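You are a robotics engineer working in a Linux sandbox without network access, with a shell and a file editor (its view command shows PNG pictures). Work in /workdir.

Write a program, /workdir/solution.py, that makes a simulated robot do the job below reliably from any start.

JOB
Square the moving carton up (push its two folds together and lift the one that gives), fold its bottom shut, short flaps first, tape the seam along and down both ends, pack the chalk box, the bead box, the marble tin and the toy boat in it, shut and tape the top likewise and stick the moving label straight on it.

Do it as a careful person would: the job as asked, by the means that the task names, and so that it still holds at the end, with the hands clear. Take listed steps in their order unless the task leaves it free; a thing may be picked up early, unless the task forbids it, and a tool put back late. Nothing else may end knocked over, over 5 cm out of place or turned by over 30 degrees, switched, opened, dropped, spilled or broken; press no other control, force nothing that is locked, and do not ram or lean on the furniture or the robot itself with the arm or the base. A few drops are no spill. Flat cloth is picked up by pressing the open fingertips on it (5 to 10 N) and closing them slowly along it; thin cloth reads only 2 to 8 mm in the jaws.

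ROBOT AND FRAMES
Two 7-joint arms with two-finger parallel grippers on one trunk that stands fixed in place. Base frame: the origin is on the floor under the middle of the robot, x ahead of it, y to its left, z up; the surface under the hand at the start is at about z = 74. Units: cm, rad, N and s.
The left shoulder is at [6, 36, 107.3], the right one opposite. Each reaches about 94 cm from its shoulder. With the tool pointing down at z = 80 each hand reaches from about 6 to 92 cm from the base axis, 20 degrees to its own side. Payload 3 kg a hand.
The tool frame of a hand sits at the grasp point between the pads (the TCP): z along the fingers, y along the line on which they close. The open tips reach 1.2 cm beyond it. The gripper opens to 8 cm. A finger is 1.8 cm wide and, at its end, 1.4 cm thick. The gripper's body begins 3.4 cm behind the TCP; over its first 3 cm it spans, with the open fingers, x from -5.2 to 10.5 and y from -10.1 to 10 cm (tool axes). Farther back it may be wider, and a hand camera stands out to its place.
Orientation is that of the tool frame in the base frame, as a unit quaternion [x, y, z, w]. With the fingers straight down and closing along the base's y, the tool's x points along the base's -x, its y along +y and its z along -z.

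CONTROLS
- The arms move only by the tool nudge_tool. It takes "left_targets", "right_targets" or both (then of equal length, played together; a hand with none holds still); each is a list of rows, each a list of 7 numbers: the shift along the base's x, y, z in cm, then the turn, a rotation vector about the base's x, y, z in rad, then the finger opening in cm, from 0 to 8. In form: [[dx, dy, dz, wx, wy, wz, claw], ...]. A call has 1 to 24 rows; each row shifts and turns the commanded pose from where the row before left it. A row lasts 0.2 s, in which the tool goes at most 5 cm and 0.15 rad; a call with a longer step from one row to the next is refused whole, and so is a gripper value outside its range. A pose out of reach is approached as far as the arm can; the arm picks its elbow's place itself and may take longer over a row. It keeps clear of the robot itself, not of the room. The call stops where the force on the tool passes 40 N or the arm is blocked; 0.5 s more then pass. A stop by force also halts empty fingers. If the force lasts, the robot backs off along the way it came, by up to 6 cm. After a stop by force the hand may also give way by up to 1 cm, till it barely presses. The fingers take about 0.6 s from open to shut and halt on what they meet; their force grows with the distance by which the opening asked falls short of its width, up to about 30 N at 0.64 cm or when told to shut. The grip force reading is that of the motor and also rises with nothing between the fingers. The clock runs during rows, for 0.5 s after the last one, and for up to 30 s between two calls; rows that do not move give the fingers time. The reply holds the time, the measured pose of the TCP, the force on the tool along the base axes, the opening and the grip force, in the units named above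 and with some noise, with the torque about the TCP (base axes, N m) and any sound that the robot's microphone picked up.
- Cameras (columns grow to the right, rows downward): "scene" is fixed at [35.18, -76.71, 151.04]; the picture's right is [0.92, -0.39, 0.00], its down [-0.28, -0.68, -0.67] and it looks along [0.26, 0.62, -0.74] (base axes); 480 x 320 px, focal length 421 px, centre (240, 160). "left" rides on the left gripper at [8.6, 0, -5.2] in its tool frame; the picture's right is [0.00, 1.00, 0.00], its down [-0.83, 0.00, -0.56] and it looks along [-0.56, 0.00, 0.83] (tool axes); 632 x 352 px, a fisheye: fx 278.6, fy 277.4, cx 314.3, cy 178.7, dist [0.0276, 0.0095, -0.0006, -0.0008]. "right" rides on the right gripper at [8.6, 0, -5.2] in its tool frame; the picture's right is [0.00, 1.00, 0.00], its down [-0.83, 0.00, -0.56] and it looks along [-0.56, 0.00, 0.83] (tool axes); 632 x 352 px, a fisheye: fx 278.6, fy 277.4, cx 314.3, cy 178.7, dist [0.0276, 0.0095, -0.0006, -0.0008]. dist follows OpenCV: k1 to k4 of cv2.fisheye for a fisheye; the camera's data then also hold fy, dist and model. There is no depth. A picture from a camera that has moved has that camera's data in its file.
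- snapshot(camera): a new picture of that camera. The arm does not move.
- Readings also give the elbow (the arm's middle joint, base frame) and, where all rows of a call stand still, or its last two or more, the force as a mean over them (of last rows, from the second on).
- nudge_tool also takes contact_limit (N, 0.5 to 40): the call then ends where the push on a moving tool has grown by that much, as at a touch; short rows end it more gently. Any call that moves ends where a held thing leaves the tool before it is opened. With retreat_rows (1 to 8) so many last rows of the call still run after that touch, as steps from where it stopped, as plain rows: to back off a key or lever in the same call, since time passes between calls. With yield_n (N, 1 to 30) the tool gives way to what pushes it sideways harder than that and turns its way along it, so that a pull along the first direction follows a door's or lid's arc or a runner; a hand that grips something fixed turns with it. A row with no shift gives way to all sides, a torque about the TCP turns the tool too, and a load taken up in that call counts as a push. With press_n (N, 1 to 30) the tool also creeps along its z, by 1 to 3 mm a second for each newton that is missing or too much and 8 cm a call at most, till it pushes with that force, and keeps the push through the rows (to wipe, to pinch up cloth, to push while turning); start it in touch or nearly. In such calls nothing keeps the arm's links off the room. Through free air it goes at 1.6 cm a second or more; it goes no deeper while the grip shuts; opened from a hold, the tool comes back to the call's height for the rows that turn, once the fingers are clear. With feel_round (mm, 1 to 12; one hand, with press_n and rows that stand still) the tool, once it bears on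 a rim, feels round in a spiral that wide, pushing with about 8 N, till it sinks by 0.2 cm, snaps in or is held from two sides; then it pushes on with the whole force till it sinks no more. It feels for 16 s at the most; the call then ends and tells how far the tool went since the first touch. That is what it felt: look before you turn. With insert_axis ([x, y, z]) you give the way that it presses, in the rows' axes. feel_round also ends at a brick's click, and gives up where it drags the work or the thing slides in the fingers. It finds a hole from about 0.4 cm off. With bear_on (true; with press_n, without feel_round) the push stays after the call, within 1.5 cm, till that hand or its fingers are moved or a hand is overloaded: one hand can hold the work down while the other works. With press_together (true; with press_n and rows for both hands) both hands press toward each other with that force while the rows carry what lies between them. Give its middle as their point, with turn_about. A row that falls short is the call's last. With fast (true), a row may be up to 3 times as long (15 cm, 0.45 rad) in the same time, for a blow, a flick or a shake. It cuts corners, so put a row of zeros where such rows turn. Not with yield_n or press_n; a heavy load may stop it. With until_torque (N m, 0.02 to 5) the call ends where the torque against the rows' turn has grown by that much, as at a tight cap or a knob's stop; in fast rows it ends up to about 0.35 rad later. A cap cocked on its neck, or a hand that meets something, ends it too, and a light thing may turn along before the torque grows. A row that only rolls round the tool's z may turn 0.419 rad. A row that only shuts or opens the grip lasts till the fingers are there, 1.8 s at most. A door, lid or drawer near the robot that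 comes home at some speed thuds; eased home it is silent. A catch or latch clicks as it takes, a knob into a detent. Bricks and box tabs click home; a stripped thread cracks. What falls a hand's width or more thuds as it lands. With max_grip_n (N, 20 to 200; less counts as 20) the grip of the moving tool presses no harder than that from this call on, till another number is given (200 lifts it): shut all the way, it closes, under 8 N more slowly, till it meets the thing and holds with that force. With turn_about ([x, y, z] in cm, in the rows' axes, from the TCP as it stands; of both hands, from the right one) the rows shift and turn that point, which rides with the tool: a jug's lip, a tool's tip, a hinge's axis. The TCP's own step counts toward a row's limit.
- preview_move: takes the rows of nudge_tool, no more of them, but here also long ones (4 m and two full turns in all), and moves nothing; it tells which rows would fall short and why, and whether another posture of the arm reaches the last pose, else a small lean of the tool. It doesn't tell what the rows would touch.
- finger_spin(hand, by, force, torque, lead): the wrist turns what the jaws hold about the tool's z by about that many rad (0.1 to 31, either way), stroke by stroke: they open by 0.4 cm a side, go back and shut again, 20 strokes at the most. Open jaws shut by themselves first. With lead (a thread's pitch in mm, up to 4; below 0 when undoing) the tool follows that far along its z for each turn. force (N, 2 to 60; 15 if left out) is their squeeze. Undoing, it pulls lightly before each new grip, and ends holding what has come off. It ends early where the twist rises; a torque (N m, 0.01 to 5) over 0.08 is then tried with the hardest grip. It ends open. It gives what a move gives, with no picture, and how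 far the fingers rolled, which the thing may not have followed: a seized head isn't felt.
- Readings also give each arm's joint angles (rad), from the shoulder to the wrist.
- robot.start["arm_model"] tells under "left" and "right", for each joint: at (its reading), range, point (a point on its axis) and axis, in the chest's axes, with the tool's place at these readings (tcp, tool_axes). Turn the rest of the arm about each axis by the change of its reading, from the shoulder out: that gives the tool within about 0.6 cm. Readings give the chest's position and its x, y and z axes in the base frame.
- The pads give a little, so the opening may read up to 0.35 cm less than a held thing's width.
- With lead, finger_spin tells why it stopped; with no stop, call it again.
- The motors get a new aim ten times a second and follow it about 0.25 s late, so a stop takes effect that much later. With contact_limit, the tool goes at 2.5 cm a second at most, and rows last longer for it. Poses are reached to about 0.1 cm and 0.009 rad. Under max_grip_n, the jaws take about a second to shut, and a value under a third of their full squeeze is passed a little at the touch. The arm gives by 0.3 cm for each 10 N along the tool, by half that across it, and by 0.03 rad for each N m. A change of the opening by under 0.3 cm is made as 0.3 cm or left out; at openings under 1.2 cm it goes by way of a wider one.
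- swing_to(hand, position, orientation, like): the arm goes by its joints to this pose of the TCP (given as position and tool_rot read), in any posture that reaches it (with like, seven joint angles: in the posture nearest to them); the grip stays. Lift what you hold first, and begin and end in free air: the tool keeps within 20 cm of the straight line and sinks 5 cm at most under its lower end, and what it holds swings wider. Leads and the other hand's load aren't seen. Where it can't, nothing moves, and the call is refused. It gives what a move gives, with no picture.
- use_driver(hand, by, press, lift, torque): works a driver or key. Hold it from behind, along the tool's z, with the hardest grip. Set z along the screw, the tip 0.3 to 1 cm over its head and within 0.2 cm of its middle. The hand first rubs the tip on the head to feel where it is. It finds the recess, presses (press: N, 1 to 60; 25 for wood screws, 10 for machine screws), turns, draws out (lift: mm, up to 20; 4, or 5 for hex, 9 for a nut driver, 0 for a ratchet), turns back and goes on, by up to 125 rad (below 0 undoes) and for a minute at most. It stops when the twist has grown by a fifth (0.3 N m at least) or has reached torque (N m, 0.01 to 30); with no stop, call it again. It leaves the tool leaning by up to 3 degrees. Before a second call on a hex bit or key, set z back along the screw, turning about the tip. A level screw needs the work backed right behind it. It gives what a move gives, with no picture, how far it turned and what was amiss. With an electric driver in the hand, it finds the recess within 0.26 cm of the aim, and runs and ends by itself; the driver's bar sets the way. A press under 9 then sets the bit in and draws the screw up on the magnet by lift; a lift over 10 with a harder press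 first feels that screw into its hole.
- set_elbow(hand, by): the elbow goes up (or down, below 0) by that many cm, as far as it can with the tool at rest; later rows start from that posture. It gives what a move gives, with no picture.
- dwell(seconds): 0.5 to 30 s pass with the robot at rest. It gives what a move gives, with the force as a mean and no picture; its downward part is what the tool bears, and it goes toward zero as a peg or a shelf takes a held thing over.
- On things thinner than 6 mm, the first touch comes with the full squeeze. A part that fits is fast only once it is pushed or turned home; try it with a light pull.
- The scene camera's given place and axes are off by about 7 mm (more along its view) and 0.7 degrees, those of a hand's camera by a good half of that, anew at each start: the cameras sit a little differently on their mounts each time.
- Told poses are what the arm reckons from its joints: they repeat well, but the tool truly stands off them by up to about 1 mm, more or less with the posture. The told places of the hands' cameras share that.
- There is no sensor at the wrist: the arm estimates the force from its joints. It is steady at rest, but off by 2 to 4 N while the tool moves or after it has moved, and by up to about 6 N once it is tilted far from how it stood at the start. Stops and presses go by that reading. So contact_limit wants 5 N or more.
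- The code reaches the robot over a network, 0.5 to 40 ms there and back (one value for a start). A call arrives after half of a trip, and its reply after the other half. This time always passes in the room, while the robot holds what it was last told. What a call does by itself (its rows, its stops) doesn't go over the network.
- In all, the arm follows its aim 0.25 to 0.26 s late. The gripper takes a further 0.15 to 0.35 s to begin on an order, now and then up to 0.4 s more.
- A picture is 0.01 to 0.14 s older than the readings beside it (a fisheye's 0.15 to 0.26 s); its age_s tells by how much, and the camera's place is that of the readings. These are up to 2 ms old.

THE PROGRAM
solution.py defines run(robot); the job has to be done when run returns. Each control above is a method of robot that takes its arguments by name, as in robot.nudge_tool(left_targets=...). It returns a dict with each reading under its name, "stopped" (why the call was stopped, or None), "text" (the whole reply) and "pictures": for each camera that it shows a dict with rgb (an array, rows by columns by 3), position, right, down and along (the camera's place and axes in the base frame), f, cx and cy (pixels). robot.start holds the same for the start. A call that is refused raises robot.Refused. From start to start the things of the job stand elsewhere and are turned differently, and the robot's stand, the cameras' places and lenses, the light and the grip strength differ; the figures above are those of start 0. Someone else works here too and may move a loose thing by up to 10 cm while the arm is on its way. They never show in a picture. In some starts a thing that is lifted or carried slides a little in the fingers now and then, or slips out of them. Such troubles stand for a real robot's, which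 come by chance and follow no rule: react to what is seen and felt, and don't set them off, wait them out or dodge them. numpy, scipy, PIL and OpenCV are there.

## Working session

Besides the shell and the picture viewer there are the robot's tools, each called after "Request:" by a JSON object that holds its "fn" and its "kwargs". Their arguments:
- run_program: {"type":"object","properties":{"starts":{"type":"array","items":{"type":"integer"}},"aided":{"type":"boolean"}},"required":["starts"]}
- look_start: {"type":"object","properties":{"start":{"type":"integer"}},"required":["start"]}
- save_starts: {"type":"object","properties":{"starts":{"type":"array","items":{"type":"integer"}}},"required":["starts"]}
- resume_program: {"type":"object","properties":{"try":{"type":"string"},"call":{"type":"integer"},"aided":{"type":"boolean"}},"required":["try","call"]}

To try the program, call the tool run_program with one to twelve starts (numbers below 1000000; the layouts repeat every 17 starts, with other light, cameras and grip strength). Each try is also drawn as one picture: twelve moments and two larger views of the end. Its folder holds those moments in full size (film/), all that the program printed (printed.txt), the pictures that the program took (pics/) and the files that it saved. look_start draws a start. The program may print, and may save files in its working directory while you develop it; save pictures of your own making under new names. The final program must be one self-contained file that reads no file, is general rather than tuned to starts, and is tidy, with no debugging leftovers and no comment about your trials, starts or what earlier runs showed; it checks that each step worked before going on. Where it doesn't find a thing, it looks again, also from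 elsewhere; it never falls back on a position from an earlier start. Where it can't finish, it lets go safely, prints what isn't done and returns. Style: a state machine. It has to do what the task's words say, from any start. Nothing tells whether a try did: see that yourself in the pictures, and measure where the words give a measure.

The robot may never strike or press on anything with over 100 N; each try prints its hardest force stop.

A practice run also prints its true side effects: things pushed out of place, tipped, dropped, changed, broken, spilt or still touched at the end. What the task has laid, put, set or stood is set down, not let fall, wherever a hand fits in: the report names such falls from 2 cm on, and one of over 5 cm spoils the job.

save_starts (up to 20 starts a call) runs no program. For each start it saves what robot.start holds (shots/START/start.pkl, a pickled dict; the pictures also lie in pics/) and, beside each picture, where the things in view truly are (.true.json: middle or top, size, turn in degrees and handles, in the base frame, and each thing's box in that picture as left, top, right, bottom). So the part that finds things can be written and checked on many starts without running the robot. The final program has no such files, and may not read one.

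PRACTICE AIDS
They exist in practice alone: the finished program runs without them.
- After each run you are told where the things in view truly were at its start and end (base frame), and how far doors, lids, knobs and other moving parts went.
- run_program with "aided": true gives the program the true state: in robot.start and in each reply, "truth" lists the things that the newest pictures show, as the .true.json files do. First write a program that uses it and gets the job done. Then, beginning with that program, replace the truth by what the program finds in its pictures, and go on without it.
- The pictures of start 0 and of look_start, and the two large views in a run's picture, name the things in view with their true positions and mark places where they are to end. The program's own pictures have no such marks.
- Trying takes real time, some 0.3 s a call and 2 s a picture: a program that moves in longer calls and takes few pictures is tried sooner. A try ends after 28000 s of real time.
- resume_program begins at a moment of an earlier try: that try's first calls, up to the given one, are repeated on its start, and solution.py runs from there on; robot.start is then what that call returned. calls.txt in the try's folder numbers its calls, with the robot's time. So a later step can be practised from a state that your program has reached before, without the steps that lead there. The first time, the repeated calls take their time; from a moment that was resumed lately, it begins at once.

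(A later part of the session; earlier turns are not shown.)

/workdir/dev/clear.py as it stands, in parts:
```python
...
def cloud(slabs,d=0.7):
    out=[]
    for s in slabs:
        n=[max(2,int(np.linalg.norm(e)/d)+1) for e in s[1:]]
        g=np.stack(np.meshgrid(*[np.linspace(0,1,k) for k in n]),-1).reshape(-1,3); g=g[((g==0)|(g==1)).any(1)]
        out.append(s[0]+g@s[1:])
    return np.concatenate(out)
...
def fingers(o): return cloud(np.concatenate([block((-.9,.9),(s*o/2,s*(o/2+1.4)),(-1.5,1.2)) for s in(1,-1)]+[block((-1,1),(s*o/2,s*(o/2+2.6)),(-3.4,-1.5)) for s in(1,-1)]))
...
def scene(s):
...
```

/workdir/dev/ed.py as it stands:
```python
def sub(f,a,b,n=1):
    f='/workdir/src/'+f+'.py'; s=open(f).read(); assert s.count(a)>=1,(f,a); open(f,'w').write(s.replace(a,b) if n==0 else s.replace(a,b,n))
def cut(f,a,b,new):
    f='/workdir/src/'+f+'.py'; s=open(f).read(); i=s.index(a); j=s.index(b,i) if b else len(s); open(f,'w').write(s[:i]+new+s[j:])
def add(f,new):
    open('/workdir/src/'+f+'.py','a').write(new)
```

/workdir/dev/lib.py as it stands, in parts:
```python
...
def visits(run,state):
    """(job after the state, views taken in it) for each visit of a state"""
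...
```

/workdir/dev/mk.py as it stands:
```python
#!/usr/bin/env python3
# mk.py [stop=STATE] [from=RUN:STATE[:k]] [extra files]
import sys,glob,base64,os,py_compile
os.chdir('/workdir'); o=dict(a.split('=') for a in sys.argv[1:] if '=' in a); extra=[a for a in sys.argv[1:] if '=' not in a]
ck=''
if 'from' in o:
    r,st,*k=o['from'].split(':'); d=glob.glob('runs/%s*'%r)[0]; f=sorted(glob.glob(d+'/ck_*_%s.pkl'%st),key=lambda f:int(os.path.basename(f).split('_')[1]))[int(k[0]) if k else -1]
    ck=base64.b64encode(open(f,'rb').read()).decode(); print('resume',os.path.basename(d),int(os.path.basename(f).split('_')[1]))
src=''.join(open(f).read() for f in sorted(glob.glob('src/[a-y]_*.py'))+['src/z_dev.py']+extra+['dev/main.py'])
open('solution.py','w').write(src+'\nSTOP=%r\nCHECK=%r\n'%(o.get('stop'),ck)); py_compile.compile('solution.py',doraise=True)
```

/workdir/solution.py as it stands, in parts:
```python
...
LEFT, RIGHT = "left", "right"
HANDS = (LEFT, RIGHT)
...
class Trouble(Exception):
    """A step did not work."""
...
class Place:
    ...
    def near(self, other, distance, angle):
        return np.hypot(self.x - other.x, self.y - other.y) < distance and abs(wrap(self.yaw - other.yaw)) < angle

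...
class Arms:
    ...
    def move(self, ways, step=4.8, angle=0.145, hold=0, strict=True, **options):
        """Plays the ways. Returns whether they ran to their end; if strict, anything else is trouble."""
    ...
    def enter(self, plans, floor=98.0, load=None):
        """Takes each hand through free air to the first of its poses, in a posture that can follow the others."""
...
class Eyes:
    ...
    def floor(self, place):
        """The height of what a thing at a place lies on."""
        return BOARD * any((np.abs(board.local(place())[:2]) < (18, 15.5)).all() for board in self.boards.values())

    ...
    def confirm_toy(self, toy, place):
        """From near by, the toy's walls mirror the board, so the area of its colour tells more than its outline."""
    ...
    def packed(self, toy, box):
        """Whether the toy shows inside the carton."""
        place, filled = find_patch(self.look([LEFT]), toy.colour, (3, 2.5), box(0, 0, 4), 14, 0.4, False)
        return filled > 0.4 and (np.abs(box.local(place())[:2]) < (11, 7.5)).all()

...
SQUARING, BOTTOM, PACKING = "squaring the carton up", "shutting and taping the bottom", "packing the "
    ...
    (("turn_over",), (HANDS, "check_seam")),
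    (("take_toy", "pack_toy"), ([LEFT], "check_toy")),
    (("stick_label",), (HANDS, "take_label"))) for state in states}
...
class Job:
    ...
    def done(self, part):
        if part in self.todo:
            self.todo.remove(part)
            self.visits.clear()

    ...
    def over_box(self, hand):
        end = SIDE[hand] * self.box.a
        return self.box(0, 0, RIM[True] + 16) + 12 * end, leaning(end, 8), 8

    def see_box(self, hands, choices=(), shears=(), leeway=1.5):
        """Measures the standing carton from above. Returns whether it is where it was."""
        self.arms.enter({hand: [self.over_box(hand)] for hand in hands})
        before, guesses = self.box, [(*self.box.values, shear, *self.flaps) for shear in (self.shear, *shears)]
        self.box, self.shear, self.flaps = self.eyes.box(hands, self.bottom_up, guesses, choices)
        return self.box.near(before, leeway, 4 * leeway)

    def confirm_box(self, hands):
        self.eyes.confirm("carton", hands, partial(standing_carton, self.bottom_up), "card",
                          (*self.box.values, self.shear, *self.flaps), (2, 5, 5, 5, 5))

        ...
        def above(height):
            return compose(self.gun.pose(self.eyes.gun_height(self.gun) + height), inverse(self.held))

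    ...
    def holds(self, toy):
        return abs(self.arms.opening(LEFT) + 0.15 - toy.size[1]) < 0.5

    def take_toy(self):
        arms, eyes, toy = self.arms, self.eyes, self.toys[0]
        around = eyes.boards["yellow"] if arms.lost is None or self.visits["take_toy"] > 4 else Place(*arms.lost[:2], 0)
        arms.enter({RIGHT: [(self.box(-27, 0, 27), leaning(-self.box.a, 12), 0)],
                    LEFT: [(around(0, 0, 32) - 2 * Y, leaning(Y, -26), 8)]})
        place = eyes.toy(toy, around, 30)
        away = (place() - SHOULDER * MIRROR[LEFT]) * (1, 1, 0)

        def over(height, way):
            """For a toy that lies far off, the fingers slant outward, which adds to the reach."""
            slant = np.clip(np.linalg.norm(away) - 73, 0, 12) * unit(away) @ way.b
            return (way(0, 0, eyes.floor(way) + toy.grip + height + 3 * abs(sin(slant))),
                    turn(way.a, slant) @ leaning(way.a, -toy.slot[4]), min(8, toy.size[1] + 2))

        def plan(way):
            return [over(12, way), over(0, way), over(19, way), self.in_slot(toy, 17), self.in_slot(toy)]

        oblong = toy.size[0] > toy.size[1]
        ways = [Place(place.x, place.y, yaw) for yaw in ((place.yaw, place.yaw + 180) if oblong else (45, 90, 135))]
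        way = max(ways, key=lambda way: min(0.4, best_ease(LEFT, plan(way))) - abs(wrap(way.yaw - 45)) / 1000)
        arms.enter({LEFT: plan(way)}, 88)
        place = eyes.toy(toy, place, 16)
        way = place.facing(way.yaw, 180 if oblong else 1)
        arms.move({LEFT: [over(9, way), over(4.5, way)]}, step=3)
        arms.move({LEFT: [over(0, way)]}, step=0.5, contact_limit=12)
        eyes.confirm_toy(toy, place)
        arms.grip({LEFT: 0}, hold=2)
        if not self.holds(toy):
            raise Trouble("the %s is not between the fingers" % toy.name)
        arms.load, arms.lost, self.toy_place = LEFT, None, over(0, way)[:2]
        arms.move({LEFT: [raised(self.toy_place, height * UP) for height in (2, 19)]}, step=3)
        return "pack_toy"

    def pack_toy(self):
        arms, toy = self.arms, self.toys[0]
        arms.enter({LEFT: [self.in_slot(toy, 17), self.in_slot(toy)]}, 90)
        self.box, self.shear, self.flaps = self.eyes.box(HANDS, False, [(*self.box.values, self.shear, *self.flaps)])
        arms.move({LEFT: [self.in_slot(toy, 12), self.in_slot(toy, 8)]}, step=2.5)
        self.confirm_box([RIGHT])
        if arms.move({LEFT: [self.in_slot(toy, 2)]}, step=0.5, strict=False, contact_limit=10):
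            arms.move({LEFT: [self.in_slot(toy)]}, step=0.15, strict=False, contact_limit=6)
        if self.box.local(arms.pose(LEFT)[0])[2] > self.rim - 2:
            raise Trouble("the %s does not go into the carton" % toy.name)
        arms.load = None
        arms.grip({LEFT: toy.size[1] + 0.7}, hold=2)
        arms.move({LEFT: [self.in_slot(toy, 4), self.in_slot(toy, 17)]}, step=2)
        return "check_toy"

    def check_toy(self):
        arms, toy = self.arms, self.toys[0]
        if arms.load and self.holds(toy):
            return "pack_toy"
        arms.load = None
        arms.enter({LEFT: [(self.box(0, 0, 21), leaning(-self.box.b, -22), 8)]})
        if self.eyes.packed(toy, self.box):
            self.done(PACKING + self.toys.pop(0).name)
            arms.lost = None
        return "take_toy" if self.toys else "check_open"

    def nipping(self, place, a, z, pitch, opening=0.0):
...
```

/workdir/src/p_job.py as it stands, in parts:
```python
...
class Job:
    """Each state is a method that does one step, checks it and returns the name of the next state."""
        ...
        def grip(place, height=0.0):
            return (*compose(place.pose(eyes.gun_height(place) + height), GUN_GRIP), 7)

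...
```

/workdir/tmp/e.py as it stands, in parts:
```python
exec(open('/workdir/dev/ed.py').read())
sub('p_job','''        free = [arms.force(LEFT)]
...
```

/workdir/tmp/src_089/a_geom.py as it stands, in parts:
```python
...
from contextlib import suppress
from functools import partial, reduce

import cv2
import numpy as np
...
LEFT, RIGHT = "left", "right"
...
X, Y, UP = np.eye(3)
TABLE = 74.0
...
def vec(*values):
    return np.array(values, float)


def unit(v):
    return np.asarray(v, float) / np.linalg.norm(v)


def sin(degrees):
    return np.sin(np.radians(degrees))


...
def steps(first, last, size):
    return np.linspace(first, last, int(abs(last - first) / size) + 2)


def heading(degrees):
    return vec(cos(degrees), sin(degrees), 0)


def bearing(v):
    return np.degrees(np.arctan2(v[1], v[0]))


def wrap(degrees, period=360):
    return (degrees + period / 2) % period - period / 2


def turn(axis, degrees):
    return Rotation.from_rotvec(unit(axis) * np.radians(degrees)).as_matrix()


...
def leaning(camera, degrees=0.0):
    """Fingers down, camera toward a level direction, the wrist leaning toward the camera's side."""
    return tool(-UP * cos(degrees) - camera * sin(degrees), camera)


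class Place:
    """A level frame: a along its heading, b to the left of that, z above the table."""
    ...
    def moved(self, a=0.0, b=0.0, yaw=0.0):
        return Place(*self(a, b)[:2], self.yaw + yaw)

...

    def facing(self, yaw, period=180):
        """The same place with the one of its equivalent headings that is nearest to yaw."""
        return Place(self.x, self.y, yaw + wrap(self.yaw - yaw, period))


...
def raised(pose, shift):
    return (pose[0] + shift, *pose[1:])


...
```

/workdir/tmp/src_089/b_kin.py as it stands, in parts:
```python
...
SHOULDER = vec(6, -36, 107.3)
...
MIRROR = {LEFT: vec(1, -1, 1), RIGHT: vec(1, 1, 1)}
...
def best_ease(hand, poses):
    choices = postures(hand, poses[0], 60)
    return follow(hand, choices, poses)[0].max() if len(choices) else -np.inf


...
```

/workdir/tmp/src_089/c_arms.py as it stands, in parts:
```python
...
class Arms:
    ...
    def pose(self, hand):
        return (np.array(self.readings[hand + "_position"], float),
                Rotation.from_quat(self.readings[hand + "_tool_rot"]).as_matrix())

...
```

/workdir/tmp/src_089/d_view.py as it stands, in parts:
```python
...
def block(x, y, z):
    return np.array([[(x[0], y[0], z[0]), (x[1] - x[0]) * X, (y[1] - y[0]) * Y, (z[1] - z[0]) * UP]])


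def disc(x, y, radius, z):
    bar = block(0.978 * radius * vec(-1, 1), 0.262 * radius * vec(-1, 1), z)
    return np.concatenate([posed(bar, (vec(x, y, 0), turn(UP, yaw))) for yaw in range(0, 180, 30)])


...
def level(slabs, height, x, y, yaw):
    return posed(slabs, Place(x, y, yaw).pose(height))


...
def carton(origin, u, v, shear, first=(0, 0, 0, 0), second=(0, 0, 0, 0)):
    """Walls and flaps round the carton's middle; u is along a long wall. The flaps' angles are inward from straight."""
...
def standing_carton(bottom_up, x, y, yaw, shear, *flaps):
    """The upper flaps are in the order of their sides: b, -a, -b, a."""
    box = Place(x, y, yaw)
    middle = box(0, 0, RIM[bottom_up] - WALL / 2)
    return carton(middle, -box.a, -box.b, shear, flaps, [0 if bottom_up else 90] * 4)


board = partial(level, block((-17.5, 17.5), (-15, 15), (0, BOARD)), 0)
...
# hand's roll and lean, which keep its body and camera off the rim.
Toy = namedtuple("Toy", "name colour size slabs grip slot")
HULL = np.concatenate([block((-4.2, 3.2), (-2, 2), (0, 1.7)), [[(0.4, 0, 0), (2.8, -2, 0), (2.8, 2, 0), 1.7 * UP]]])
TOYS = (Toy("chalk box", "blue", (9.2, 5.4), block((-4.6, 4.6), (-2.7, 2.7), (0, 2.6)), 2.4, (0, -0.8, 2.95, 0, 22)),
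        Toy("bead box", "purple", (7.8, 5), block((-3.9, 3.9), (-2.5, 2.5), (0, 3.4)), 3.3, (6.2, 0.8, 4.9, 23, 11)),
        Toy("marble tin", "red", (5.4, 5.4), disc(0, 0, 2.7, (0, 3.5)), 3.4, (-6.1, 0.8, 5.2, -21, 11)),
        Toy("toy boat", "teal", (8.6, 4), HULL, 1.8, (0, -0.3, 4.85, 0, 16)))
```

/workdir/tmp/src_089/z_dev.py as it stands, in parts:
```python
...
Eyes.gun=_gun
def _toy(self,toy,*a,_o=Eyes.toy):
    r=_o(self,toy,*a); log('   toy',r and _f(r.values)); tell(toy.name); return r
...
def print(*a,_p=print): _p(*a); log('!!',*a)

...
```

```bash
cd /workdir && cat > tmp/cov.py <<'E'
exec(open('/workdir/dev/lib.py').read())
import itertools,time
HB = np.array([[(-3.2, -7, -10), (3.2, 7, -3.4)], [(-2.3, -10.2, -10), (2.3, 10.2, -3.4)],
               [(-5.2, -3.5, -7.5), (9.9, 3.5, -4.3)], [(0, -3.5, -9), (11.5, 3.5, -6.9)],
               [(-4.4, -4.4, -28), (4.4, 4.4, -10)], [(-0.9, -5.1, -3.4), (0.9, 5.1, 1.2)]],np.float32)
def dots(slabs, spacing=1.5):
    return np.concatenate([s[0] + np.stack(np.meshgrid(*(steps(0, 1, spacing / np.linalg.norm(e)) for e in s[1:])), -1).reshape(-1, 3) @ s[1:] for s in slabs])
def clearance(poses, points):
    local = np.array([(points - p[0]) @ p[1] for p in poses],np.float32)[..., None, :]
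    return np.maximum(HB[:, 0] - local, local - HB[:, 1]).max(-1).min()
def lowest(pose):
    c,h=HB[:-1].mean(1),np.ptp(HB[:-1],axis=1)/2
    return (pose[0][2]+c@pose[1][2]-h@np.abs(pose[1][2])).min()-TABLE
box=Place(0,0,90); S=standing_carton(False,*box.values,90,*[-63]*4); walls,flaps=dots(S[::3]),dots(S[1::3]); print(len(walls),len(flaps))
def in_slot(toy,h=0):
    a,b,z,roll,lean=toy.slot; return box(a,b,z+h),turn(box.b,-roll)@leaning(-box.b,-lean)
if __name__=='__main__':
  for t in TOYS: print(t.name,clearance([in_slot(t)],walls),clearance([in_slot(t)],flaps),lowest(in_slot(t)))
  rng=np.random.default_rng(0)
  def plan(toy,P,floor,low,maxlean):
    oblong=toy.size[0]>toy.size[1]
    opts=[(abs(l+toy.slot[4])+abs(s)+abs(dy)*oblong+8*abs(sh)+3*back,f+dy,l,s,sh,back) for f in (0,180) for dy in ((0,-20,20) if oblong else range(0,180,20)) for l in range(-toy.slot[4]-10,maxlean+1,10) for s in (0,-12,12,-24,24) for sh in ((0,1.5,-1.5) if oblong else (0,)) for back in (0,8)]
    for c,y,l,s,sh,back in sorted(opts):
        w=P.moved(yaw=y).moved(a=sh); A=turn(w.a,s)@leaning(w.a,l); g=(w(0,0,floor+max(toy.grip,1.6+5*abs(sin(s)))),A)
        if lowest(g)<low: continue
        if clearance([g],walls)<0.2: continue
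        path=[raised(g,back*w.a+h*UP) for h in (0,3,6,9,12)]
        if clearance(path,walls)<0.2 or clearance(path,flaps)<-0.5: continue
        return c,y,l,s,sh,back
  for low,maxlean in ((3.5,20),(1.5,25)):
    for toy in TOYS[:3]:
      res=[]
      for d in (4,6,8,11,14):
        ok=0;n=0
        while n<12:
            P=Place(*box(11.35+d,rng.uniform(-9,9))[:2],rng.uniform(0,180))
            if box.local(dots(level(toy.slabs,0,*P.values)))[:,0].min()<11.4: continue
            n+=1; ok+=plan(toy,P,0,low,maxlean) is not None
        res.append(ok)
      ok=n=0
      while n<20:
            P=Place(*box(np.clip(toy.slot[0]+rng.normal(2,3),-8,8),rng.normal(0,1.5))[:2],rng.normal(0,18))
            if (np.abs(box.local(dots(level(toy.slabs,0,*P.values)))[:,:2])>(11,7.5)).any(): continue
            n+=1; ok+=plan(toy,P,0.7,low,maxlean) is not None
      print(low,toy.name,res,'inside',ok,'/20',flush=True)
E
time python3 tmp/cov.py
```

```text
896 756
chalk box -0.051296234 -0.16007423 4.903683856098823
bead box -0.49703217 -0.3721218 3.5827838430908088
marble tin -0.33538008 -0.36578417 4.250790054424769
toy boat 0.78183603 0.6324103 7.236250076922886
3.5 chalk box [1, 9, 8, 12, 12] inside 1 /20
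3.5 bead box [2, 11, 10, 12, 12] inside 0 /20
3.5 marble tin [12, 12, 12, 12, 12] inside 3 /20
1.5 chalk box [4, 12, 12, 12, 12] inside 2 /20
1.5 bead box [7, 12, 12, 12, 12] inside 0 /20
1.5 marble tin [12, 12, 12, 12, 12] inside 1 /20
real	1m47.440s
user	1m46.220s
sys	0m0.206s
```

```bash
cd /workdir && rm -rf tmp/src_095 && cp -r src tmp/src_095 && python3 - <<'E'
exec(open('/workdir/dev/ed.py').read())
sub('a_geom','from functools import partial, reduce\n','from functools import partial, reduce\nfrom itertools import product\n')
sub('a_geom','''    def facing(self, yaw, period=180):''','''    def covers(self, other, half_a, half_b):
        return (np.abs(self.local(other())[:2]) < (half_a, half_b)).all()

    def facing(self, yaw, period=180):''')
add('d_view','''
LAYERS = (0.7, 3.3, 4.1)                # what a toy may lie on in the carton: its floor or another toy


# ---------------------------------------------------------------- room for the hand

# The blocks of a hand in its own axes, each by two opposite corners: body, camera, wrist and open fingers.
HAND_BLOCKS = np.array([[(-3.2, -7, -10), (3.2, 7, -3.4)], [(-2.3, -10.2, -10), (2.3, 10.2, -3.4)],
                        [(-5.2, -3.5, -7.5), (9.9, 3.5, -4.3)], [(0, -3.5, -9), (11.5, 3.5, -6.9)],
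                        [(-4.4, -4.4, -28), (4.4, 4.4, -10)], [(-0.9, -5.1, -3.4), (0.9, 5.1, 1.2)]])

# A way to take a toy: how far the hand is turned from the toy's heading, leans toward its camera and slants across
# that, how far from the toy's middle it grips, and from how far back it slides up to there.
Grip = namedtuple("Grip", "yaw lean slant shift back")


def dots(slabs, spacing=1.5):
    """Points all over some slabs."""
    shares = ([steps(0, 1, spacing / np.linalg.norm(edge)) for edge in slab[1:]] for slab in slabs)
    return np.concatenate([slab[0] + np.array(list(product(*some))) @ slab[1:] for slab, some in zip(slabs, shares)])


def clearance(pose, points):
    """How far a hand stays off some points; below 0 it meets them."""
    own = ((points - pose[0]) @ pose[1])[:, None]
    return np.maximum(HAND_BLOCKS[:, 0] - own, own - HAND_BLOCKS[:, 1]).max(2).min()


def underside(pose):
    """How high a hand is over the table, but for its fingers."""
    return pose[0][2] + (HAND_BLOCKS[:-1] * pose[1][2]).min(1).sum(1).min() - TABLE


def gripping(toy, place, floor, grip, height=0.0):
    """The left hand's pose at a toy, or at a height over where it slides up from."""
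    way = place.moved(a=grip.shift, yaw=grip.yaw)
    level_with = floor + max(toy.grip, 1.8 + 5 * abs(sin(grip.slant)))
    return (way(grip.back * (height > 0), 0, level_with + height), turn(way.a, grip.slant) @ leaning(way.a, grip.lean),
            min(8, toy.size[1] + 2 + abs(wrap(grip.yaw, 180))))
''')
E
python3 - <<'E'
import os; os.chdir('/workdir')
exec(open('/workdir/dev/clear.py').read())
import glob
# plain grips in all layouts: clearance from the carton and from the neighbours, and joint ease
for s in range(17):
    sc=scene(s); front,low,high=sc['front'],sc['low'],sc['high']+sc['shove']
    x=max(front+7.5,58); y=max(low+17.5,min(-4,high-np.interp(x,[58,64],[25,18]))); box=Place(x,y,bearing(vec(x,y,0)-SHOULDER)+95-(x-55)*.15)
    S=standing_carton(False,*box.values,90,*[-63]*4); walls,flaps=dots(S[::3]),dots(S[1::3]); out=[]
    for k,toy in enumerate(TOYS):
        place=sc['toys'][toy.name][0]; oblong=toy.size[0]>toy.size[1]
        if not oblong: place=Place(place.x,place.y,90)
        away=(place()-SHOULDER*MIRROR[LEFT])*(1,1,0)
        def in_slot(h):
            a,b,z,roll,lean=toy.slot; return box(a,b,z+h),turn(box.b,-roll)@leaning(-box.b,-lean)
        gs=[Grip(y,-toy.slot[4],np.clip(np.linalg.norm(away)-73,0,12)*unit(away)@place.moved(yaw=y).b,0,0) for y in ((0,180) if oblong else (-45,0,45))]
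        e=[best_ease(LEFT,[gripping(toy,place,1.1,g,h) for h in (12,0,19)]+[in_slot(17),in_slot(0)]) for g in gs]
        i=max(range(len(gs)),key=lambda i:min(.4,e[i])-abs(wrap(place.yaw+gs[i].yaw-45))/1000); g=gs[i]
        others=[cloud(level(block((-L/2,L/2),(-W/2,W/2),(0,H)) if t.name!='marble tin' else t.slabs,1.1,*p.values)) for t in TOYS[k+1:] for p,(L,W,H) in [sc['toys'][t.name]]]
        P=gripping(toy,place,1.1,g)
        out.append('e%.2f sl%3.0f w%4.1f f%4.1f n%4.1f'%(e[i],g.slant,min(9,clearance(P,walls)),min(9,*[clearance(gripping(toy,place,1.1,g,h),flaps) for h in (0,3,6,9)]),min(9,clearance(P,np.concatenate(others))) if others else 9))
    print('%2d'%s,' | '.join(out))
E
```

```text
 0 e0.43 sl  0 w 6.1 f 1.9 n 5.2 | e0.34 sl  0 w 9.0 f 9.0 n 1.9 | e0.47 sl  0 w 9.0 f 9.0 n 1.7 | e0.39 sl  0 w 6.8 f 3.2 n 9.0
 1 e0.33 sl -2 w 6.1 f 1.8 n 5.0 | e0.34 sl  0 w 9.0 f 9.0 n 1.9 | e0.39 sl  0 w 9.0 f 9.0 n 2.0 | e0.40 sl -2 w 9.0 f 9.0 n 9.0
 2 e0.50 sl  0 w 9.0 f 4.1 n 3.0 | e0.52 sl  0 w 9.0 f 9.0 n 1.9 | e0.47 sl  0 w 9.0 f 9.0 n 1.6 | e0.43 sl  0 w 8.7 f 3.8 n 9.0
 3 e0.56 sl  0 w 7.3 f 2.8 n 3.0 | e0.50 sl  0 w 9.0 f 9.0 n 1.9 | e0.61 sl  0 w 9.0 f 9.0 n 1.6 | e0.50 sl  0 w 8.0 f 3.4 n 9.0
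 4 e0.14 sl  0 w 9.0 f 9.0 n 3.1 | e0.50 sl  0 w 9.0 f 6.6 n 2.2 | e0.41 sl  0 w 9.0 f 9.0 n 1.9 | e0.25 sl  0 w 9.0 f 9.0 n 9.0
 5 e0.47 sl  0 w 9.0 f 9.0 n 3.0 | e0.46 sl  0 w 9.0 f 9.0 n 1.8 | e0.49 sl  0 w 9.0 f 9.0 n 1.7 | e0.51 sl  0 w 9.0 f 9.0 n 9.0
 6 e0.51 sl  0 w 6.4 f 1.2 n 5.3 | e0.42 sl  0 w 9.0 f 9.0 n 1.9 | e0.47 sl  0 w 9.0 f 9.0 n 1.6 | e0.49 sl  0 w 8.4 f 3.5 n 9.0
 7 e0.49 sl  0 w 9.0 f 7.3 n 5.2 | e0.49 sl  0 w 9.0 f 9.0 n 1.9 | e0.52 sl  0 w 9.0 f 9.0 n 3.3 | e0.57 sl  0 w 9.0 f 9.0 n 9.0
 8 e0.37 sl -6 w 9.0 f 5.5 n 4.8 | e0.41 sl  0 w 9.0 f 9.0 n 1.9 | e0.45 sl  0 w 9.0 f 9.0 n 2.5 | e0.44 sl -6 w 9.0 f 9.0 n 9.0
 9 e0.40 sl  0 w 7.5 f 3.6 n 5.3 | e0.36 sl  0 w 9.0 f 9.0 n 1.9 | e0.41 sl  0 w 9.0 f 8.4 n 1.6 | e0.37 sl  0 w 6.5 f 2.0 n 9.0
10 e0.54 sl  0 w 9.0 f 9.0 n 2.9 | e0.55 sl  0 w 9.0 f 9.0 n 2.1 | e0.55 sl  0 w 9.0 f 9.0 n 1.9 | e0.41 sl  0 w 9.0 f 9.0 n 9.0
11 e0.48 sl  0 w 6.2 f 1.6 n 5.3 | e0.38 sl  0 w 9.0 f 9.0 n 1.9 | e0.43 sl  0 w 9.0 f 9.0 n 1.6 | e0.43 sl  0 w 6.8 f 3.2 n 9.0
12 e0.47 sl  0 w 6.2 f 0.9 n 3.0 | e0.44 sl  0 w 9.0 f 9.0 n 1.9 | e0.49 sl  0 w 9.0 f 9.0 n 1.6 | e0.50 sl  0 w 6.9 f 3.1 n 9.0
13 e0.39 sl  0 w 7.1 f 2.8 n 5.3 | e0.47 sl  0 w 9.0 f 9.0 n 1.9 | e0.56 sl  0 w 9.0 f 9.0 n 1.6 | e0.45 sl  0 w 7.6 f 3.6 n 9.0
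14 e0.41 sl  0 w 6.2 f 1.6 n 5.3 | e0.35 sl  0 w 9.0 f 9.0 n 1.9 | e0.46 sl  0 w 9.0 f 9.0 n 1.6 | e0.40 sl  0 w 6.8 f 3.3 n 9.0
15 e0.22 sl  0 w 9.0 f 9.0 n 3.1 | e0.54 sl  0 w 9.0 f 5.7 n 2.2 | e0.51 sl  0 w 9.0 f 9.0 n 1.9 | e0.53 sl  0 w 9.0 f 8.9 n 9.0
16 e0.56 sl  0 w 7.6 f 3.1 n 3.1 | e0.51 sl  0 w 9.0 f 9.0 n 1.9 | e0.60 sl  0 w 9.0 f 9.0 n 1.5 | e0.51 sl  0 w 8.4 f 3.8 n 9.0
```

```bash
cd /workdir && python3 - <<'E'
exec(open('/workdir/dev/ed.py').read())
sub('a_geom','from itertools import product\n','from itertools import islice, product\n')
sub('d_view','''LAYERS = (0.7, 3.3, 4.1)                # what a toy may lie on in the carton: its floor or another toy
''','')
cut('d_view','def gripping(toy, place',None,'''def gripping(toy, place, floor, grip, height=0.0, near=False):
    """The left hand's pose at a height over where it slides up from or, if near, over the toy itself."""
    way = place.moved(a=grip.shift, yaw=grip.yaw)
    point = way(0 if near else grip.back, 0, floor + max(toy.grip, 1.8 + 5 * abs(sin(grip.slant))) + height)
    opening = 8 if wrap(grip.yaw, 180) and toy.oblong else min(8, toy.size[1] + 2)
    return point, turn(way.a, grip.slant) @ leaning(way.a, grip.lean), opening


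def choose_grip(toy, place, floor, carton_slabs, onward):
    """The plainest grip that keeps off the carton, and from which the arm can go on to some poses.

    For a toy that lies far off, the fingers slant outward, which adds to the reach. A flap is in the way of a hand
    that comes from above, but gives to one that slides in under it.
    """
    away = (place() - SHOULDER * MIRROR[LEFT]) * (1, 1, 0)
    outward = np.clip(np.linalg.norm(away) - 73, 0, 12) * unit(away)
    walls, flaps, costs = dots(carton_slabs[::3]), dots(carton_slabs[1::3]), {}
    yaws, shifts = ((0, 180, -20, 20, 160, 200), (0, -1.5, 1.5)) if toy.oblong else (range(0, 360, 15), (0,))
    for yaw, lean, slant, shift, back in product(yaws, range(0, 41, 10), (0, -10, 10), shifts, (0, 8)):
        way = place.moved(yaw=yaw)
        grip = Grip(yaw, lean - toy.slot[4], slant or outward @ way.b, shift, back)
        costs[grip] = (lean + abs(slant) + toy.oblong * abs(wrap(yaw, 180)) + 8 * abs(shift) + 3 * back
                       + abs(wrap(way.yaw - 45)) / 33)

    def fits(grip):
        down, at = [gripping(toy, place, floor, grip, z) for z in (0, 3, 6, 9)], gripping(toy, place, floor, grip, 0, True)
        return (underside(at) > 1.5 and all(clearance(pose, walls) > 0.3 for pose in (at, *down))
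                and all(clearance(pose, flaps) > -0.3 for pose in down))

    def merit(grip):
        poses = [gripping(toy, place, floor, grip, *stage) for stage in ((12,), (0, True), (19,))]
        return min(0.4, best_ease(LEFT, poses + onward)) - costs[grip] / 30

    found = list(islice(filter(fits, sorted(costs, key=costs.get)), 8))
    if not found:
        raise Trouble("the hand does not fit in where the %s lies" % toy.name)
    return max(found, key=merit)
''')
cut('d_view','Toy = namedtuple(','HULL =','''Toy = namedtuple("Toy", "name colour size oblong slabs grip slot")
''')
cut('d_view','TOYS = (Toy(','\n\n\n# -----','''TOYS = (
    Toy("chalk box", "blue", (9.2, 5.4), True, block((-4.6, 4.6), (-2.7, 2.7), (0, 2.6)), 2.4, (0, -0.8, 2.95, 0, 22)),
    Toy("bead box", "purple", (7.8, 5), True, block((-3.9, 3.9), (-2.5, 2.5), (0, 3.4)), 3.3, (6.2, 0.8, 4.9, 23, 11)),
    Toy("marble tin", "red", (5.4, 5.4), False, disc(0, 0, 2.7, (0, 3.5)), 3.4, (-6.1, 0.8, 5.2, -21, 11)),
    Toy("toy boat", "teal", (8.6, 4), True, HULL, 1.8, (0, -0.3, 4.85, 0, 16)))''')
sub('e_eyes','''any((np.abs(board.local(place())[:2]) < (18, 15.5)).all() for board in self.boards.values())''','''any(board.covers(place, 18, 15.5) for board in self.boards.values())''')
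sub('e_eyes','''(np.abs(box.local(place())[:2]) < (11, 7.5)).all()''','''box.covers(place, 11, 7.5)''')
cut('p_job','    def take_toy(self):','    def pack_toy','''    def take_toy(self):
        arms, eyes, toy = self.arms, self.eyes, self.toys[0]
        around = eyes.boards["yellow"] if arms.lost is None or self.visits["take_toy"] > 4 else Place(*arms.lost[:2], 0)
        arms.enter({RIGHT: [(self.box(-27, 0, 27), leaning(-self.box.a, 12), 0)],
                    LEFT: [(around(0, 0, 32) - 2 * Y, leaning(Y, -26), 8)]})
        if arms.lost is not None:
            self.measure_box(HANDS)
        place = eyes.toy(toy, around, 30)
        place = place if toy.oblong else Place(place.x, place.y, 0)
        onward = [self.in_slot(toy, 17), self.in_slot(toy)]
        grip = choose_grip(toy, place, eyes.floor(place),
                           standing_carton(False, *self.box.values, self.shear, *self.flaps), onward)

        def over(height, near=False):
            return gripping(toy, place, eyes.floor(place), grip, height, near)

        arms.enter({LEFT: [over(12), over(0, True), over(19), *onward]}, 88)
        first, place = place, eyes.toy(toy, place, 16).facing(place.yaw, 180 if toy.oblong else 1)
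        if not place.near(first, 2.5, 20):
            raise Trouble("the %s is no longer where it was" % toy.name)
        arms.move({LEFT: [over(9), over(4.5)]}, step=3)
        arms.move({LEFT: [over(0), over(0, True)][not grip.back:]}, step=0.5, contact_limit=12)
        eyes.confirm_toy(toy, place)
        arms.grip({LEFT: 0}, hold=2)
        if not self.holds(toy):
            raise Trouble("the %s is not between the fingers" % toy.name)
        arms.load, arms.lost, self.toy_place = LEFT, None, over(0)[:2]
        arms.move({LEFT: [raised(self.toy_place, height * UP) for height in (2, 19)]}, step=3)
        return "pack_toy"

    def centre_toy(self):
        """Takes up a toy that has fallen into the carton.

        The hand only fits in at the middle; a fingertip that lands on the toy draws it there as the jaws close.
        """
        arms, toy = self.arms, self.toys[0]
        arms.enter({LEFT: [(*self.in_slot(toy, 17), 8), self.in_slot(toy)]}, 90)
        self.measure_box(HANDS)
        for _ in range(3):
            arms.move({LEFT: [self.in_slot(toy, 8)]}, step=2.5)
            arms.move({LEFT: [self.in_slot(toy, 2.5)]}, step=0.5, contact_limit=10)
            arms.move({LEFT: [self.in_slot(toy)]}, step=0.15, strict=False, contact_limit=6)
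            arms.grip({LEFT: 0}, hold=2)
            if self.holds(toy):
                arms.load, arms.lost = LEFT, None
                arms.move({LEFT: [self.in_slot(toy, 4), self.in_slot(toy, 17)]}, step=2)
                return "pack_toy"
            arms.move({LEFT: [(*self.in_slot(toy, 4), arms.opening(LEFT) + 0.5), (*self.in_slot(toy, 8), 8)]}, step=2)
        raise Trouble("the %s does not come between the fingers" % toy.name)

''')
sub('p_job','''        self.box, self.shear, self.flaps = self.eyes.box(HANDS, False, [(*self.box.values, self.shear, *self.flaps)])
''','''        self.measure_box(HANDS)
''')
cut('p_job','    def see_box(self','    def confirm_box','''    def measure_box(self, hands, choices=(), shears=()):
        guesses = [(*self.box.values, shear, *self.flaps) for shear in (self.shear, *shears)]
        self.box, self.shear, self.flaps = self.eyes.box(hands, self.bottom_up, guesses, choices)

    def see_box(self, hands, choices=(), shears=(), leeway=1.5):
        """Measures the standing carton from above. Returns whether it is where it was."""
        before = self.box
        self.arms.enter({hand: [self.over_box(hand)] for hand in hands})
        self.measure_box(hands, choices, shears)
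        return self.box.near(before, leeway, 4 * leeway)

''')
sub('p_job','''        if self.eyes.packed(toy, self.box):
            self.done(PACKING + self.toys.pop(0).name)
            arms.lost = None
        return "take_toy" if self.toys else "check_open"
''','''        if not self.eyes.packed(toy, self.box):
            return "take_toy"
        if arms.lost is not None and toy.slot[0] == 0 and self.visits["centre_toy"] < 3:
            return "centre_toy"
        if arms.lost is not None:
            print("The %s has fallen into the carton, and stays as it lies" % toy.name)
        self.done(PACKING + self.toys.pop(0).name)
        arms.lost = None
        return "take_toy" if self.toys else "check_open"
''')
sub('p_job','''(("take_toy", "pack_toy"), ([LEFT], "check_toy"))''','''(("take_toy", "centre_toy", "pack_toy"), ([LEFT], "check_toy"))''')
E
sed -n '/^Toy = /,/^# The blocks/p' src/d_view.py; python3 dev/final.py && python3 dev/names.py solution.py; awk 'length>120' solution.py; ls runs/094_start731862/ck_* | xargs -n1 basename | tr '\n' ' '; ls -d runs/08[0-7]* | head -60 | xargs -n1 basename | tr '\n' ' '
```

```text
Toy = namedtuple("Toy", "name colour size oblong slabs grip slot")
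HULL = np.concatenate([block((-4.2, 3.2), (-2, 2), (0, 1.7)), [[(0.4, 0, 0), (2.8, -2, 0), (2.8, 2, 0), 1.7 * UP]]])
TOYS = (
    Toy("chalk box", "blue", (9.2, 5.4), True, block((-4.6, 4.6), (-2.7, 2.7), (0, 2.6)), 2.4, (0, -0.8, 2.95, 0, 22)),
    Toy("bead box", "purple", (7.8, 5), True, block((-3.9, 3.9), (-2.5, 2.5), (0, 3.4)), 3.3, (6.2, 0.8, 4.9, 23, 11)),
    Toy("marble tin", "red", (5.4, 5.4), False, disc(0, 0, 2.7, (0, 3.5)), 3.4, (-6.1, 0.8, 5.2, -21, 11)),
    Toy("toy boat", "teal", (8.6, 4), True, HULL, 1.8, (0, -0.3, 4.85, 0, 16)))


# ---------------------------------------------------------------- room for the hand

# The blocks of a hand in its own axes, each by two opposite corners: body, camera, wrist and open fingers.
undefined set()
no attr set()
unused {'row', 'run'}
        down, at = [gripping(toy, place, floor, grip, z) for z in (0, 3, 6, 9)], gripping(toy, place, floor, grip, 0, True)
ck_000_survey.pkl ck_022_place_flat.pkl ck_036_check_flat.pkl ck_046_open_up.pkl ck_065_check_flat.pkl ck_070_stand_up.pkl 080_start322 081_start322 082_start327 082_start328 082_start329 082_start330 082_start332 082_start334 082_start337 082_start339 082_start340 082_start341 082_start342 082_start343 083_start317 084_start1000 084_start1001 084_start1002 084_start1003 084_start1004 084_start1005 084_start1006 084_start1007 084_start1008 084_start1009 084_start1010 084_start1011 085_start1001 086_start1001 087_start1001 
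```

```bash
cd /workdir && python3 - <<'E'
exec(open('/workdir/dev/ed.py').read())
cut('p_job','        place = eyes.toy(toy, around, 30)','        arms.move({LEFT: [over(9), over(4.5)]}','''
        def over(height, near=False):
            return gripping(toy, place, eyes.floor(place), grip, height, near)

        onward = [self.in_slot(toy, 17), self.in_slot(toy)]
        for reach in (30, 16):
            place = eyes.toy(toy, place, reach)
            grip = choose_grip(toy, place, eyes.floor(place), (*self.box.values, self.shear, *self.flaps), onward)
            arms.enter({LEFT: [over(12), over(0, True), over(19), *onward]}, 88)
''')
sub('p_job','''        around = eyes.boards["yellow"] if arms.lost is None or self.visits["take_toy"] > 4 else Place(*arms.lost[:2], 0)
''','''        place = eyes.boards["yellow"] if arms.lost is None or self.visits["take_toy"] > 4 else Place(*arms.lost[:2], 0)
''')
sub('p_job','LEFT: [(around(0, 0, 32) - 2 * Y','LEFT: [(place(0, 0, 32) - 2 * Y')
sub('d_view','def choose_grip(toy, place, floor, carton_slabs, onward):','def choose_grip(toy, place, floor, box_values, onward):')
sub('d_view','''    walls, flaps, costs = dots(carton_slabs[::3]), dots(carton_slabs[1::3]), {}
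''','''    slabs, pose_at, costs = standing_carton(False, *box_values), partial(gripping, toy, place, floor), {}
    walls, flaps = dots(slabs[::3]), dots(slabs[1::3])
''')
sub('d_view','''[gripping(toy, place, floor, grip, z) for z in (0, 3, 6, 9)], gripping(toy, place, floor, grip, 0, True)''','''[pose_at(grip, height) for height in (0, 3, 6, 9)], pose_at(grip, 0, True)''')
sub('d_view','''[gripping(toy, place, floor, grip, *stage) for stage in ((12,), (0, True), (19,))]
        return min(0.4, best_ease(LEFT, poses + onward))''','''[pose_at(grip, 12), pose_at(grip, 0, True), pose_at(grip, 19), *onward]
        return min(0.4, best_ease(LEFT, poses))''')
sub('z_dev','def _toy(self','''def choose_grip(*a,_o=choose_grip):
    t=time.process_time(); g=_o(*a); log('   grip',_f(g),'%.1fs'%(time.process_time()-t)); return g
def _toy(self''')
E
ls runs/084_start1003/ck_* runs/082_start340/ck_*toy* 2>&1 | xargs -n1 basename | tr '\n' ' '; cat dev/seg.sh
cat > dev/x_drop.py <<'E'

# ---- test harness: lets go of toys on the way to the carton, to make fallen toys
DROPS=[]   # (toy name, a, b, yaw of the toy from the carton's length, height of the TCP)
def _dropping(self,_o=Job.pack_toy):
    toy=self.toys[0]
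    if DROPS and DROPS[0][0] in toy.name:
        _,a,b,yaw,z=DROPS.pop(0); arms=self.arms
        now=bearing(arms.aim[LEFT][1][:,0]); yaw=self.box.yaw+yaw; yaw=now+wrap(yaw-now,180)
        arms.enter({LEFT:[(self.box(a,b,max(z,20)),leaning(heading(yaw),-toy.slot[4]))]},90)
        if z<20: arms.move({LEFT:[(self.box(a,b,z),leaning(heading(yaw),-toy.slot[4]))]})
        arms.grip({LEFT:8},hold=5,strict=False); arms.load,arms.lost=None,arms.aim[LEFT][0]; self.visits.clear(); self.visits['take_toy']=1
        raise Trouble('test: let go')
    return _o(self)
Job.pack_toy=_dropping
E

```

```text
ls: cannot access ck_*: No such file or directory ck_284_take_toy.pkl ck_296_pack_toy.pkl ck_306_check_toy.pkl ck_309_take_toy.pkl ck_321_pack_toy.pkl ck_331_check_toy.pkl ck_334_take_toy.pkl ck_346_pack_toy.pkl ck_356_check_toy.pkl ck_359_take_toy.pkl ck_371_pack_toy.pkl ck_381_check_toy.pkl #!/bin/bash
# seg.sh RUN START STATE K [NSTATES]: the K-th visit of a state
awk -v s=$3 -v k=$4 -v m=${5:-1} '/^==/{if(p&&++c>=m)exit; if($2==s&&++n==k&&!p){p=1;c=0}} p' /workdir/runs/$1_start$2/log.txt | grep -v '^  File\|^      \|^Traceback' | sed "${Q:-s/ q\[[^]]*\]//g}; s/ (the readings are.*//; s/, approached as far as the arm can//; s/; the commanded pose.*//" | cut -c1-${W:-170}
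```

```bash
cd /workdir && cat > tmp/x.py <<'E'
DROPS+=[('chalk',4,0,100,20),('bead',19.5,-2,60,20),('tin',18,-6,60,20),('boat',21,0,120,20)]
E
python3 dev/mk.py from=082_start340:take_toy:0 stop=check_open dev/x_drop.py tmp/x.py
```

```text
resume 082_start340 284
```

Request:
{"fn": "resume_program", "kwargs": {"try": "082_start340", "call": 284, "aided": true}}

```text
start 340: the program ran to its end; ended at 618 s after 231 calls; force stops 0; side effects: chalk box was dropped, not set down; marble tin was dropped, not set down; chalk box was let fall 16 cm into its place; marble tin was let fall 6 cm into its place; picture: runs/096_start340/film.png
truly, at the start (base frame, cm): moving carton middle [61.4, -2.2, 74.2], turned -95.0 degrees; chalk box middle [51.8, 17.0, 76.4], turned -4.0 degrees; moving carton inside top [56.9, -1.8, 81.8], turned -95.0 degrees; bead box middle [72.9, 25.5, 76.8], turned -4.0 degrees; marble tin middle [62.6, 25.2, 76.8], turned -91.0 degrees; toy boat middle [67.3, 16.5, 77.0], turned -5.0 degrees; moving label middle [68.9, -52.4, 82.6], turned -91.0 degrees; moving carton back wall middle [60.0, -17.2, 75.1], turned to 178.0 degrees (shut 90.0, open 0.0); moving carton right wall middle [59.6, -20.7, 74.4], turned to 2.0 degrees (shut 90.0, open 0.0); moving carton back top flap middle [68.8, -18.0, 75.1], turned to 0.0 degrees (shut 90.0, open 0.0); red tape gun middle [62.2, -35.9, 78.0], turned -1.0 degrees; moving carton back bottom flap middle [51.1, -16.3, 75.1], turned to 0.0 degrees (shut 90.0, open 0.0); moving carton right bottom flap middle [51.2, -19.9, 74.4], turned to -0.0 degrees (shut 90.0, open 0.0); moving carton front top flap middle [70.2, -3.1, 74.2], turned to 0.0 degrees (shut 90.0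, open 0.0); small yellow play board middle [61.4, 26.6, 74.5], turned -91.0 degrees; moving carton left wall middle [61.7, 1.3, 74.8], turned to 2.0 degrees (shut 90.0, open 0.0)
truly, at the end (base frame, cm): moving carton middle [64.8, -8.2, 79.2], turned -62.0 degrees; chalk box middle [57.5, -11.0, 75.9], turned 33.0 degrees; moving carton inside top [58.0, -11.8, 74.8], turned -62.0 degrees; bead box middle [54.4, -5.7, 76.4], turned 29.0 degrees; marble tin middle [55.2, 7.1, 86.2], turned -151.0 degrees; toy boat middle [67.3, 18.4, 77.0], turned -6.0 degrees; moving label middle [68.9, -52.4, 82.6], turned -91.0 degrees; moving carton back top flap middle [48.4, -17.4, 86.0], turned to -64.0 degrees (shut 90.0, open 0.0); moving carton front top flap middle [67.8, -6.6, 86.0], turned to -62.7 degrees (shut 90.0, open 0.0); moving carton right top flap middle [65.0, -24.8, 85.8], turned to -61.1 degrees (shut 90.0, open 0.0); moving carton left top flap middle [51.0, 1.2, 84.2], turned to -86.6 degrees (shut 90.0, open 0.0); moving carton back wall middle [51.5, -15.9, 79.3], turned to 92.3 degrees (shut 90.0, open 0.0); moving carton left wall middle [52.9, -2.1, 79.3], turned to 87.7 degrees (shut 90.0, open 0.0); moving carton right wall middle [63.3, -21.9, 79.3], turned to 87.7 degrees (shut 90.0, open 0.0); red tape gun middle [62.1, -35.9, 78.0], turned -1.0 degrees; moving carton back bottom flap middle [54.8, -14.1, 74.2], turned to 89.9 degrees (shut 90.0, open 0.0)
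truly, parts that move: moving carton back wall turns from 90 (shut) to 0 (open) degrees: 178 at the start, 73.5 to 178 on the way, 92.3 at the end; moving carton right wall turns from 90 (shut) to 0 (open) degrees: 2 at the start, 2 to 106.5 on the way, 87.7 at the end; moving carton back top flap turns from 90 (shut) to 0 (open) degrees: 0 at the start, -125.8 to 3.4 on the way, -64 at the end; moving carton back bottom flap turns from 90 (shut) to 0 (open) degrees: 0 at the start, -27.5 to 90.3 on the way, 89.9 at the end; moving carton right bottom flap turns from 90 (shut) to 0 (open) degrees: -0 at the start, -1.1 to 94.1 on the way, 89.8 at the end; moving carton front top flap turns from 90 (shut) to 0 (open) degrees: 0 at the start, -123.9 to 3 on the way, -62.7 at the end; moving carton left wall turns from 90 (shut) to 0 (open) degrees: 2 at the start, 2 to 106.5 on the way, 87.7 at the end; moving carton left bottom flap turns from 90 (shut) to 0 (open) degrees: 0 at the start, 0 to 95.9 on the way, 89.8 at the end
In pack_toy: test: let go
In centre_toy: the chalk box does not come between the fingers
In centre_toy: the chalk box does not come between the fingers
The chalk box has fallen into the carton, and stays as it lies
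In pack_toy: test: let go
In pack_toy: test: let go
In take_toy: the marble tin is not in view
In take_toy: the marble tin is not in view
In take_toy: the hand does not fit in where the marble tin lies
In take_toy: the hand does not fit in where the marble tin lies
In take_toy: the hand does not fit in where the marble tin lies
Not done: packing the marble tin, packing the toy boat, shutting and taping the top, sticking the label on
```

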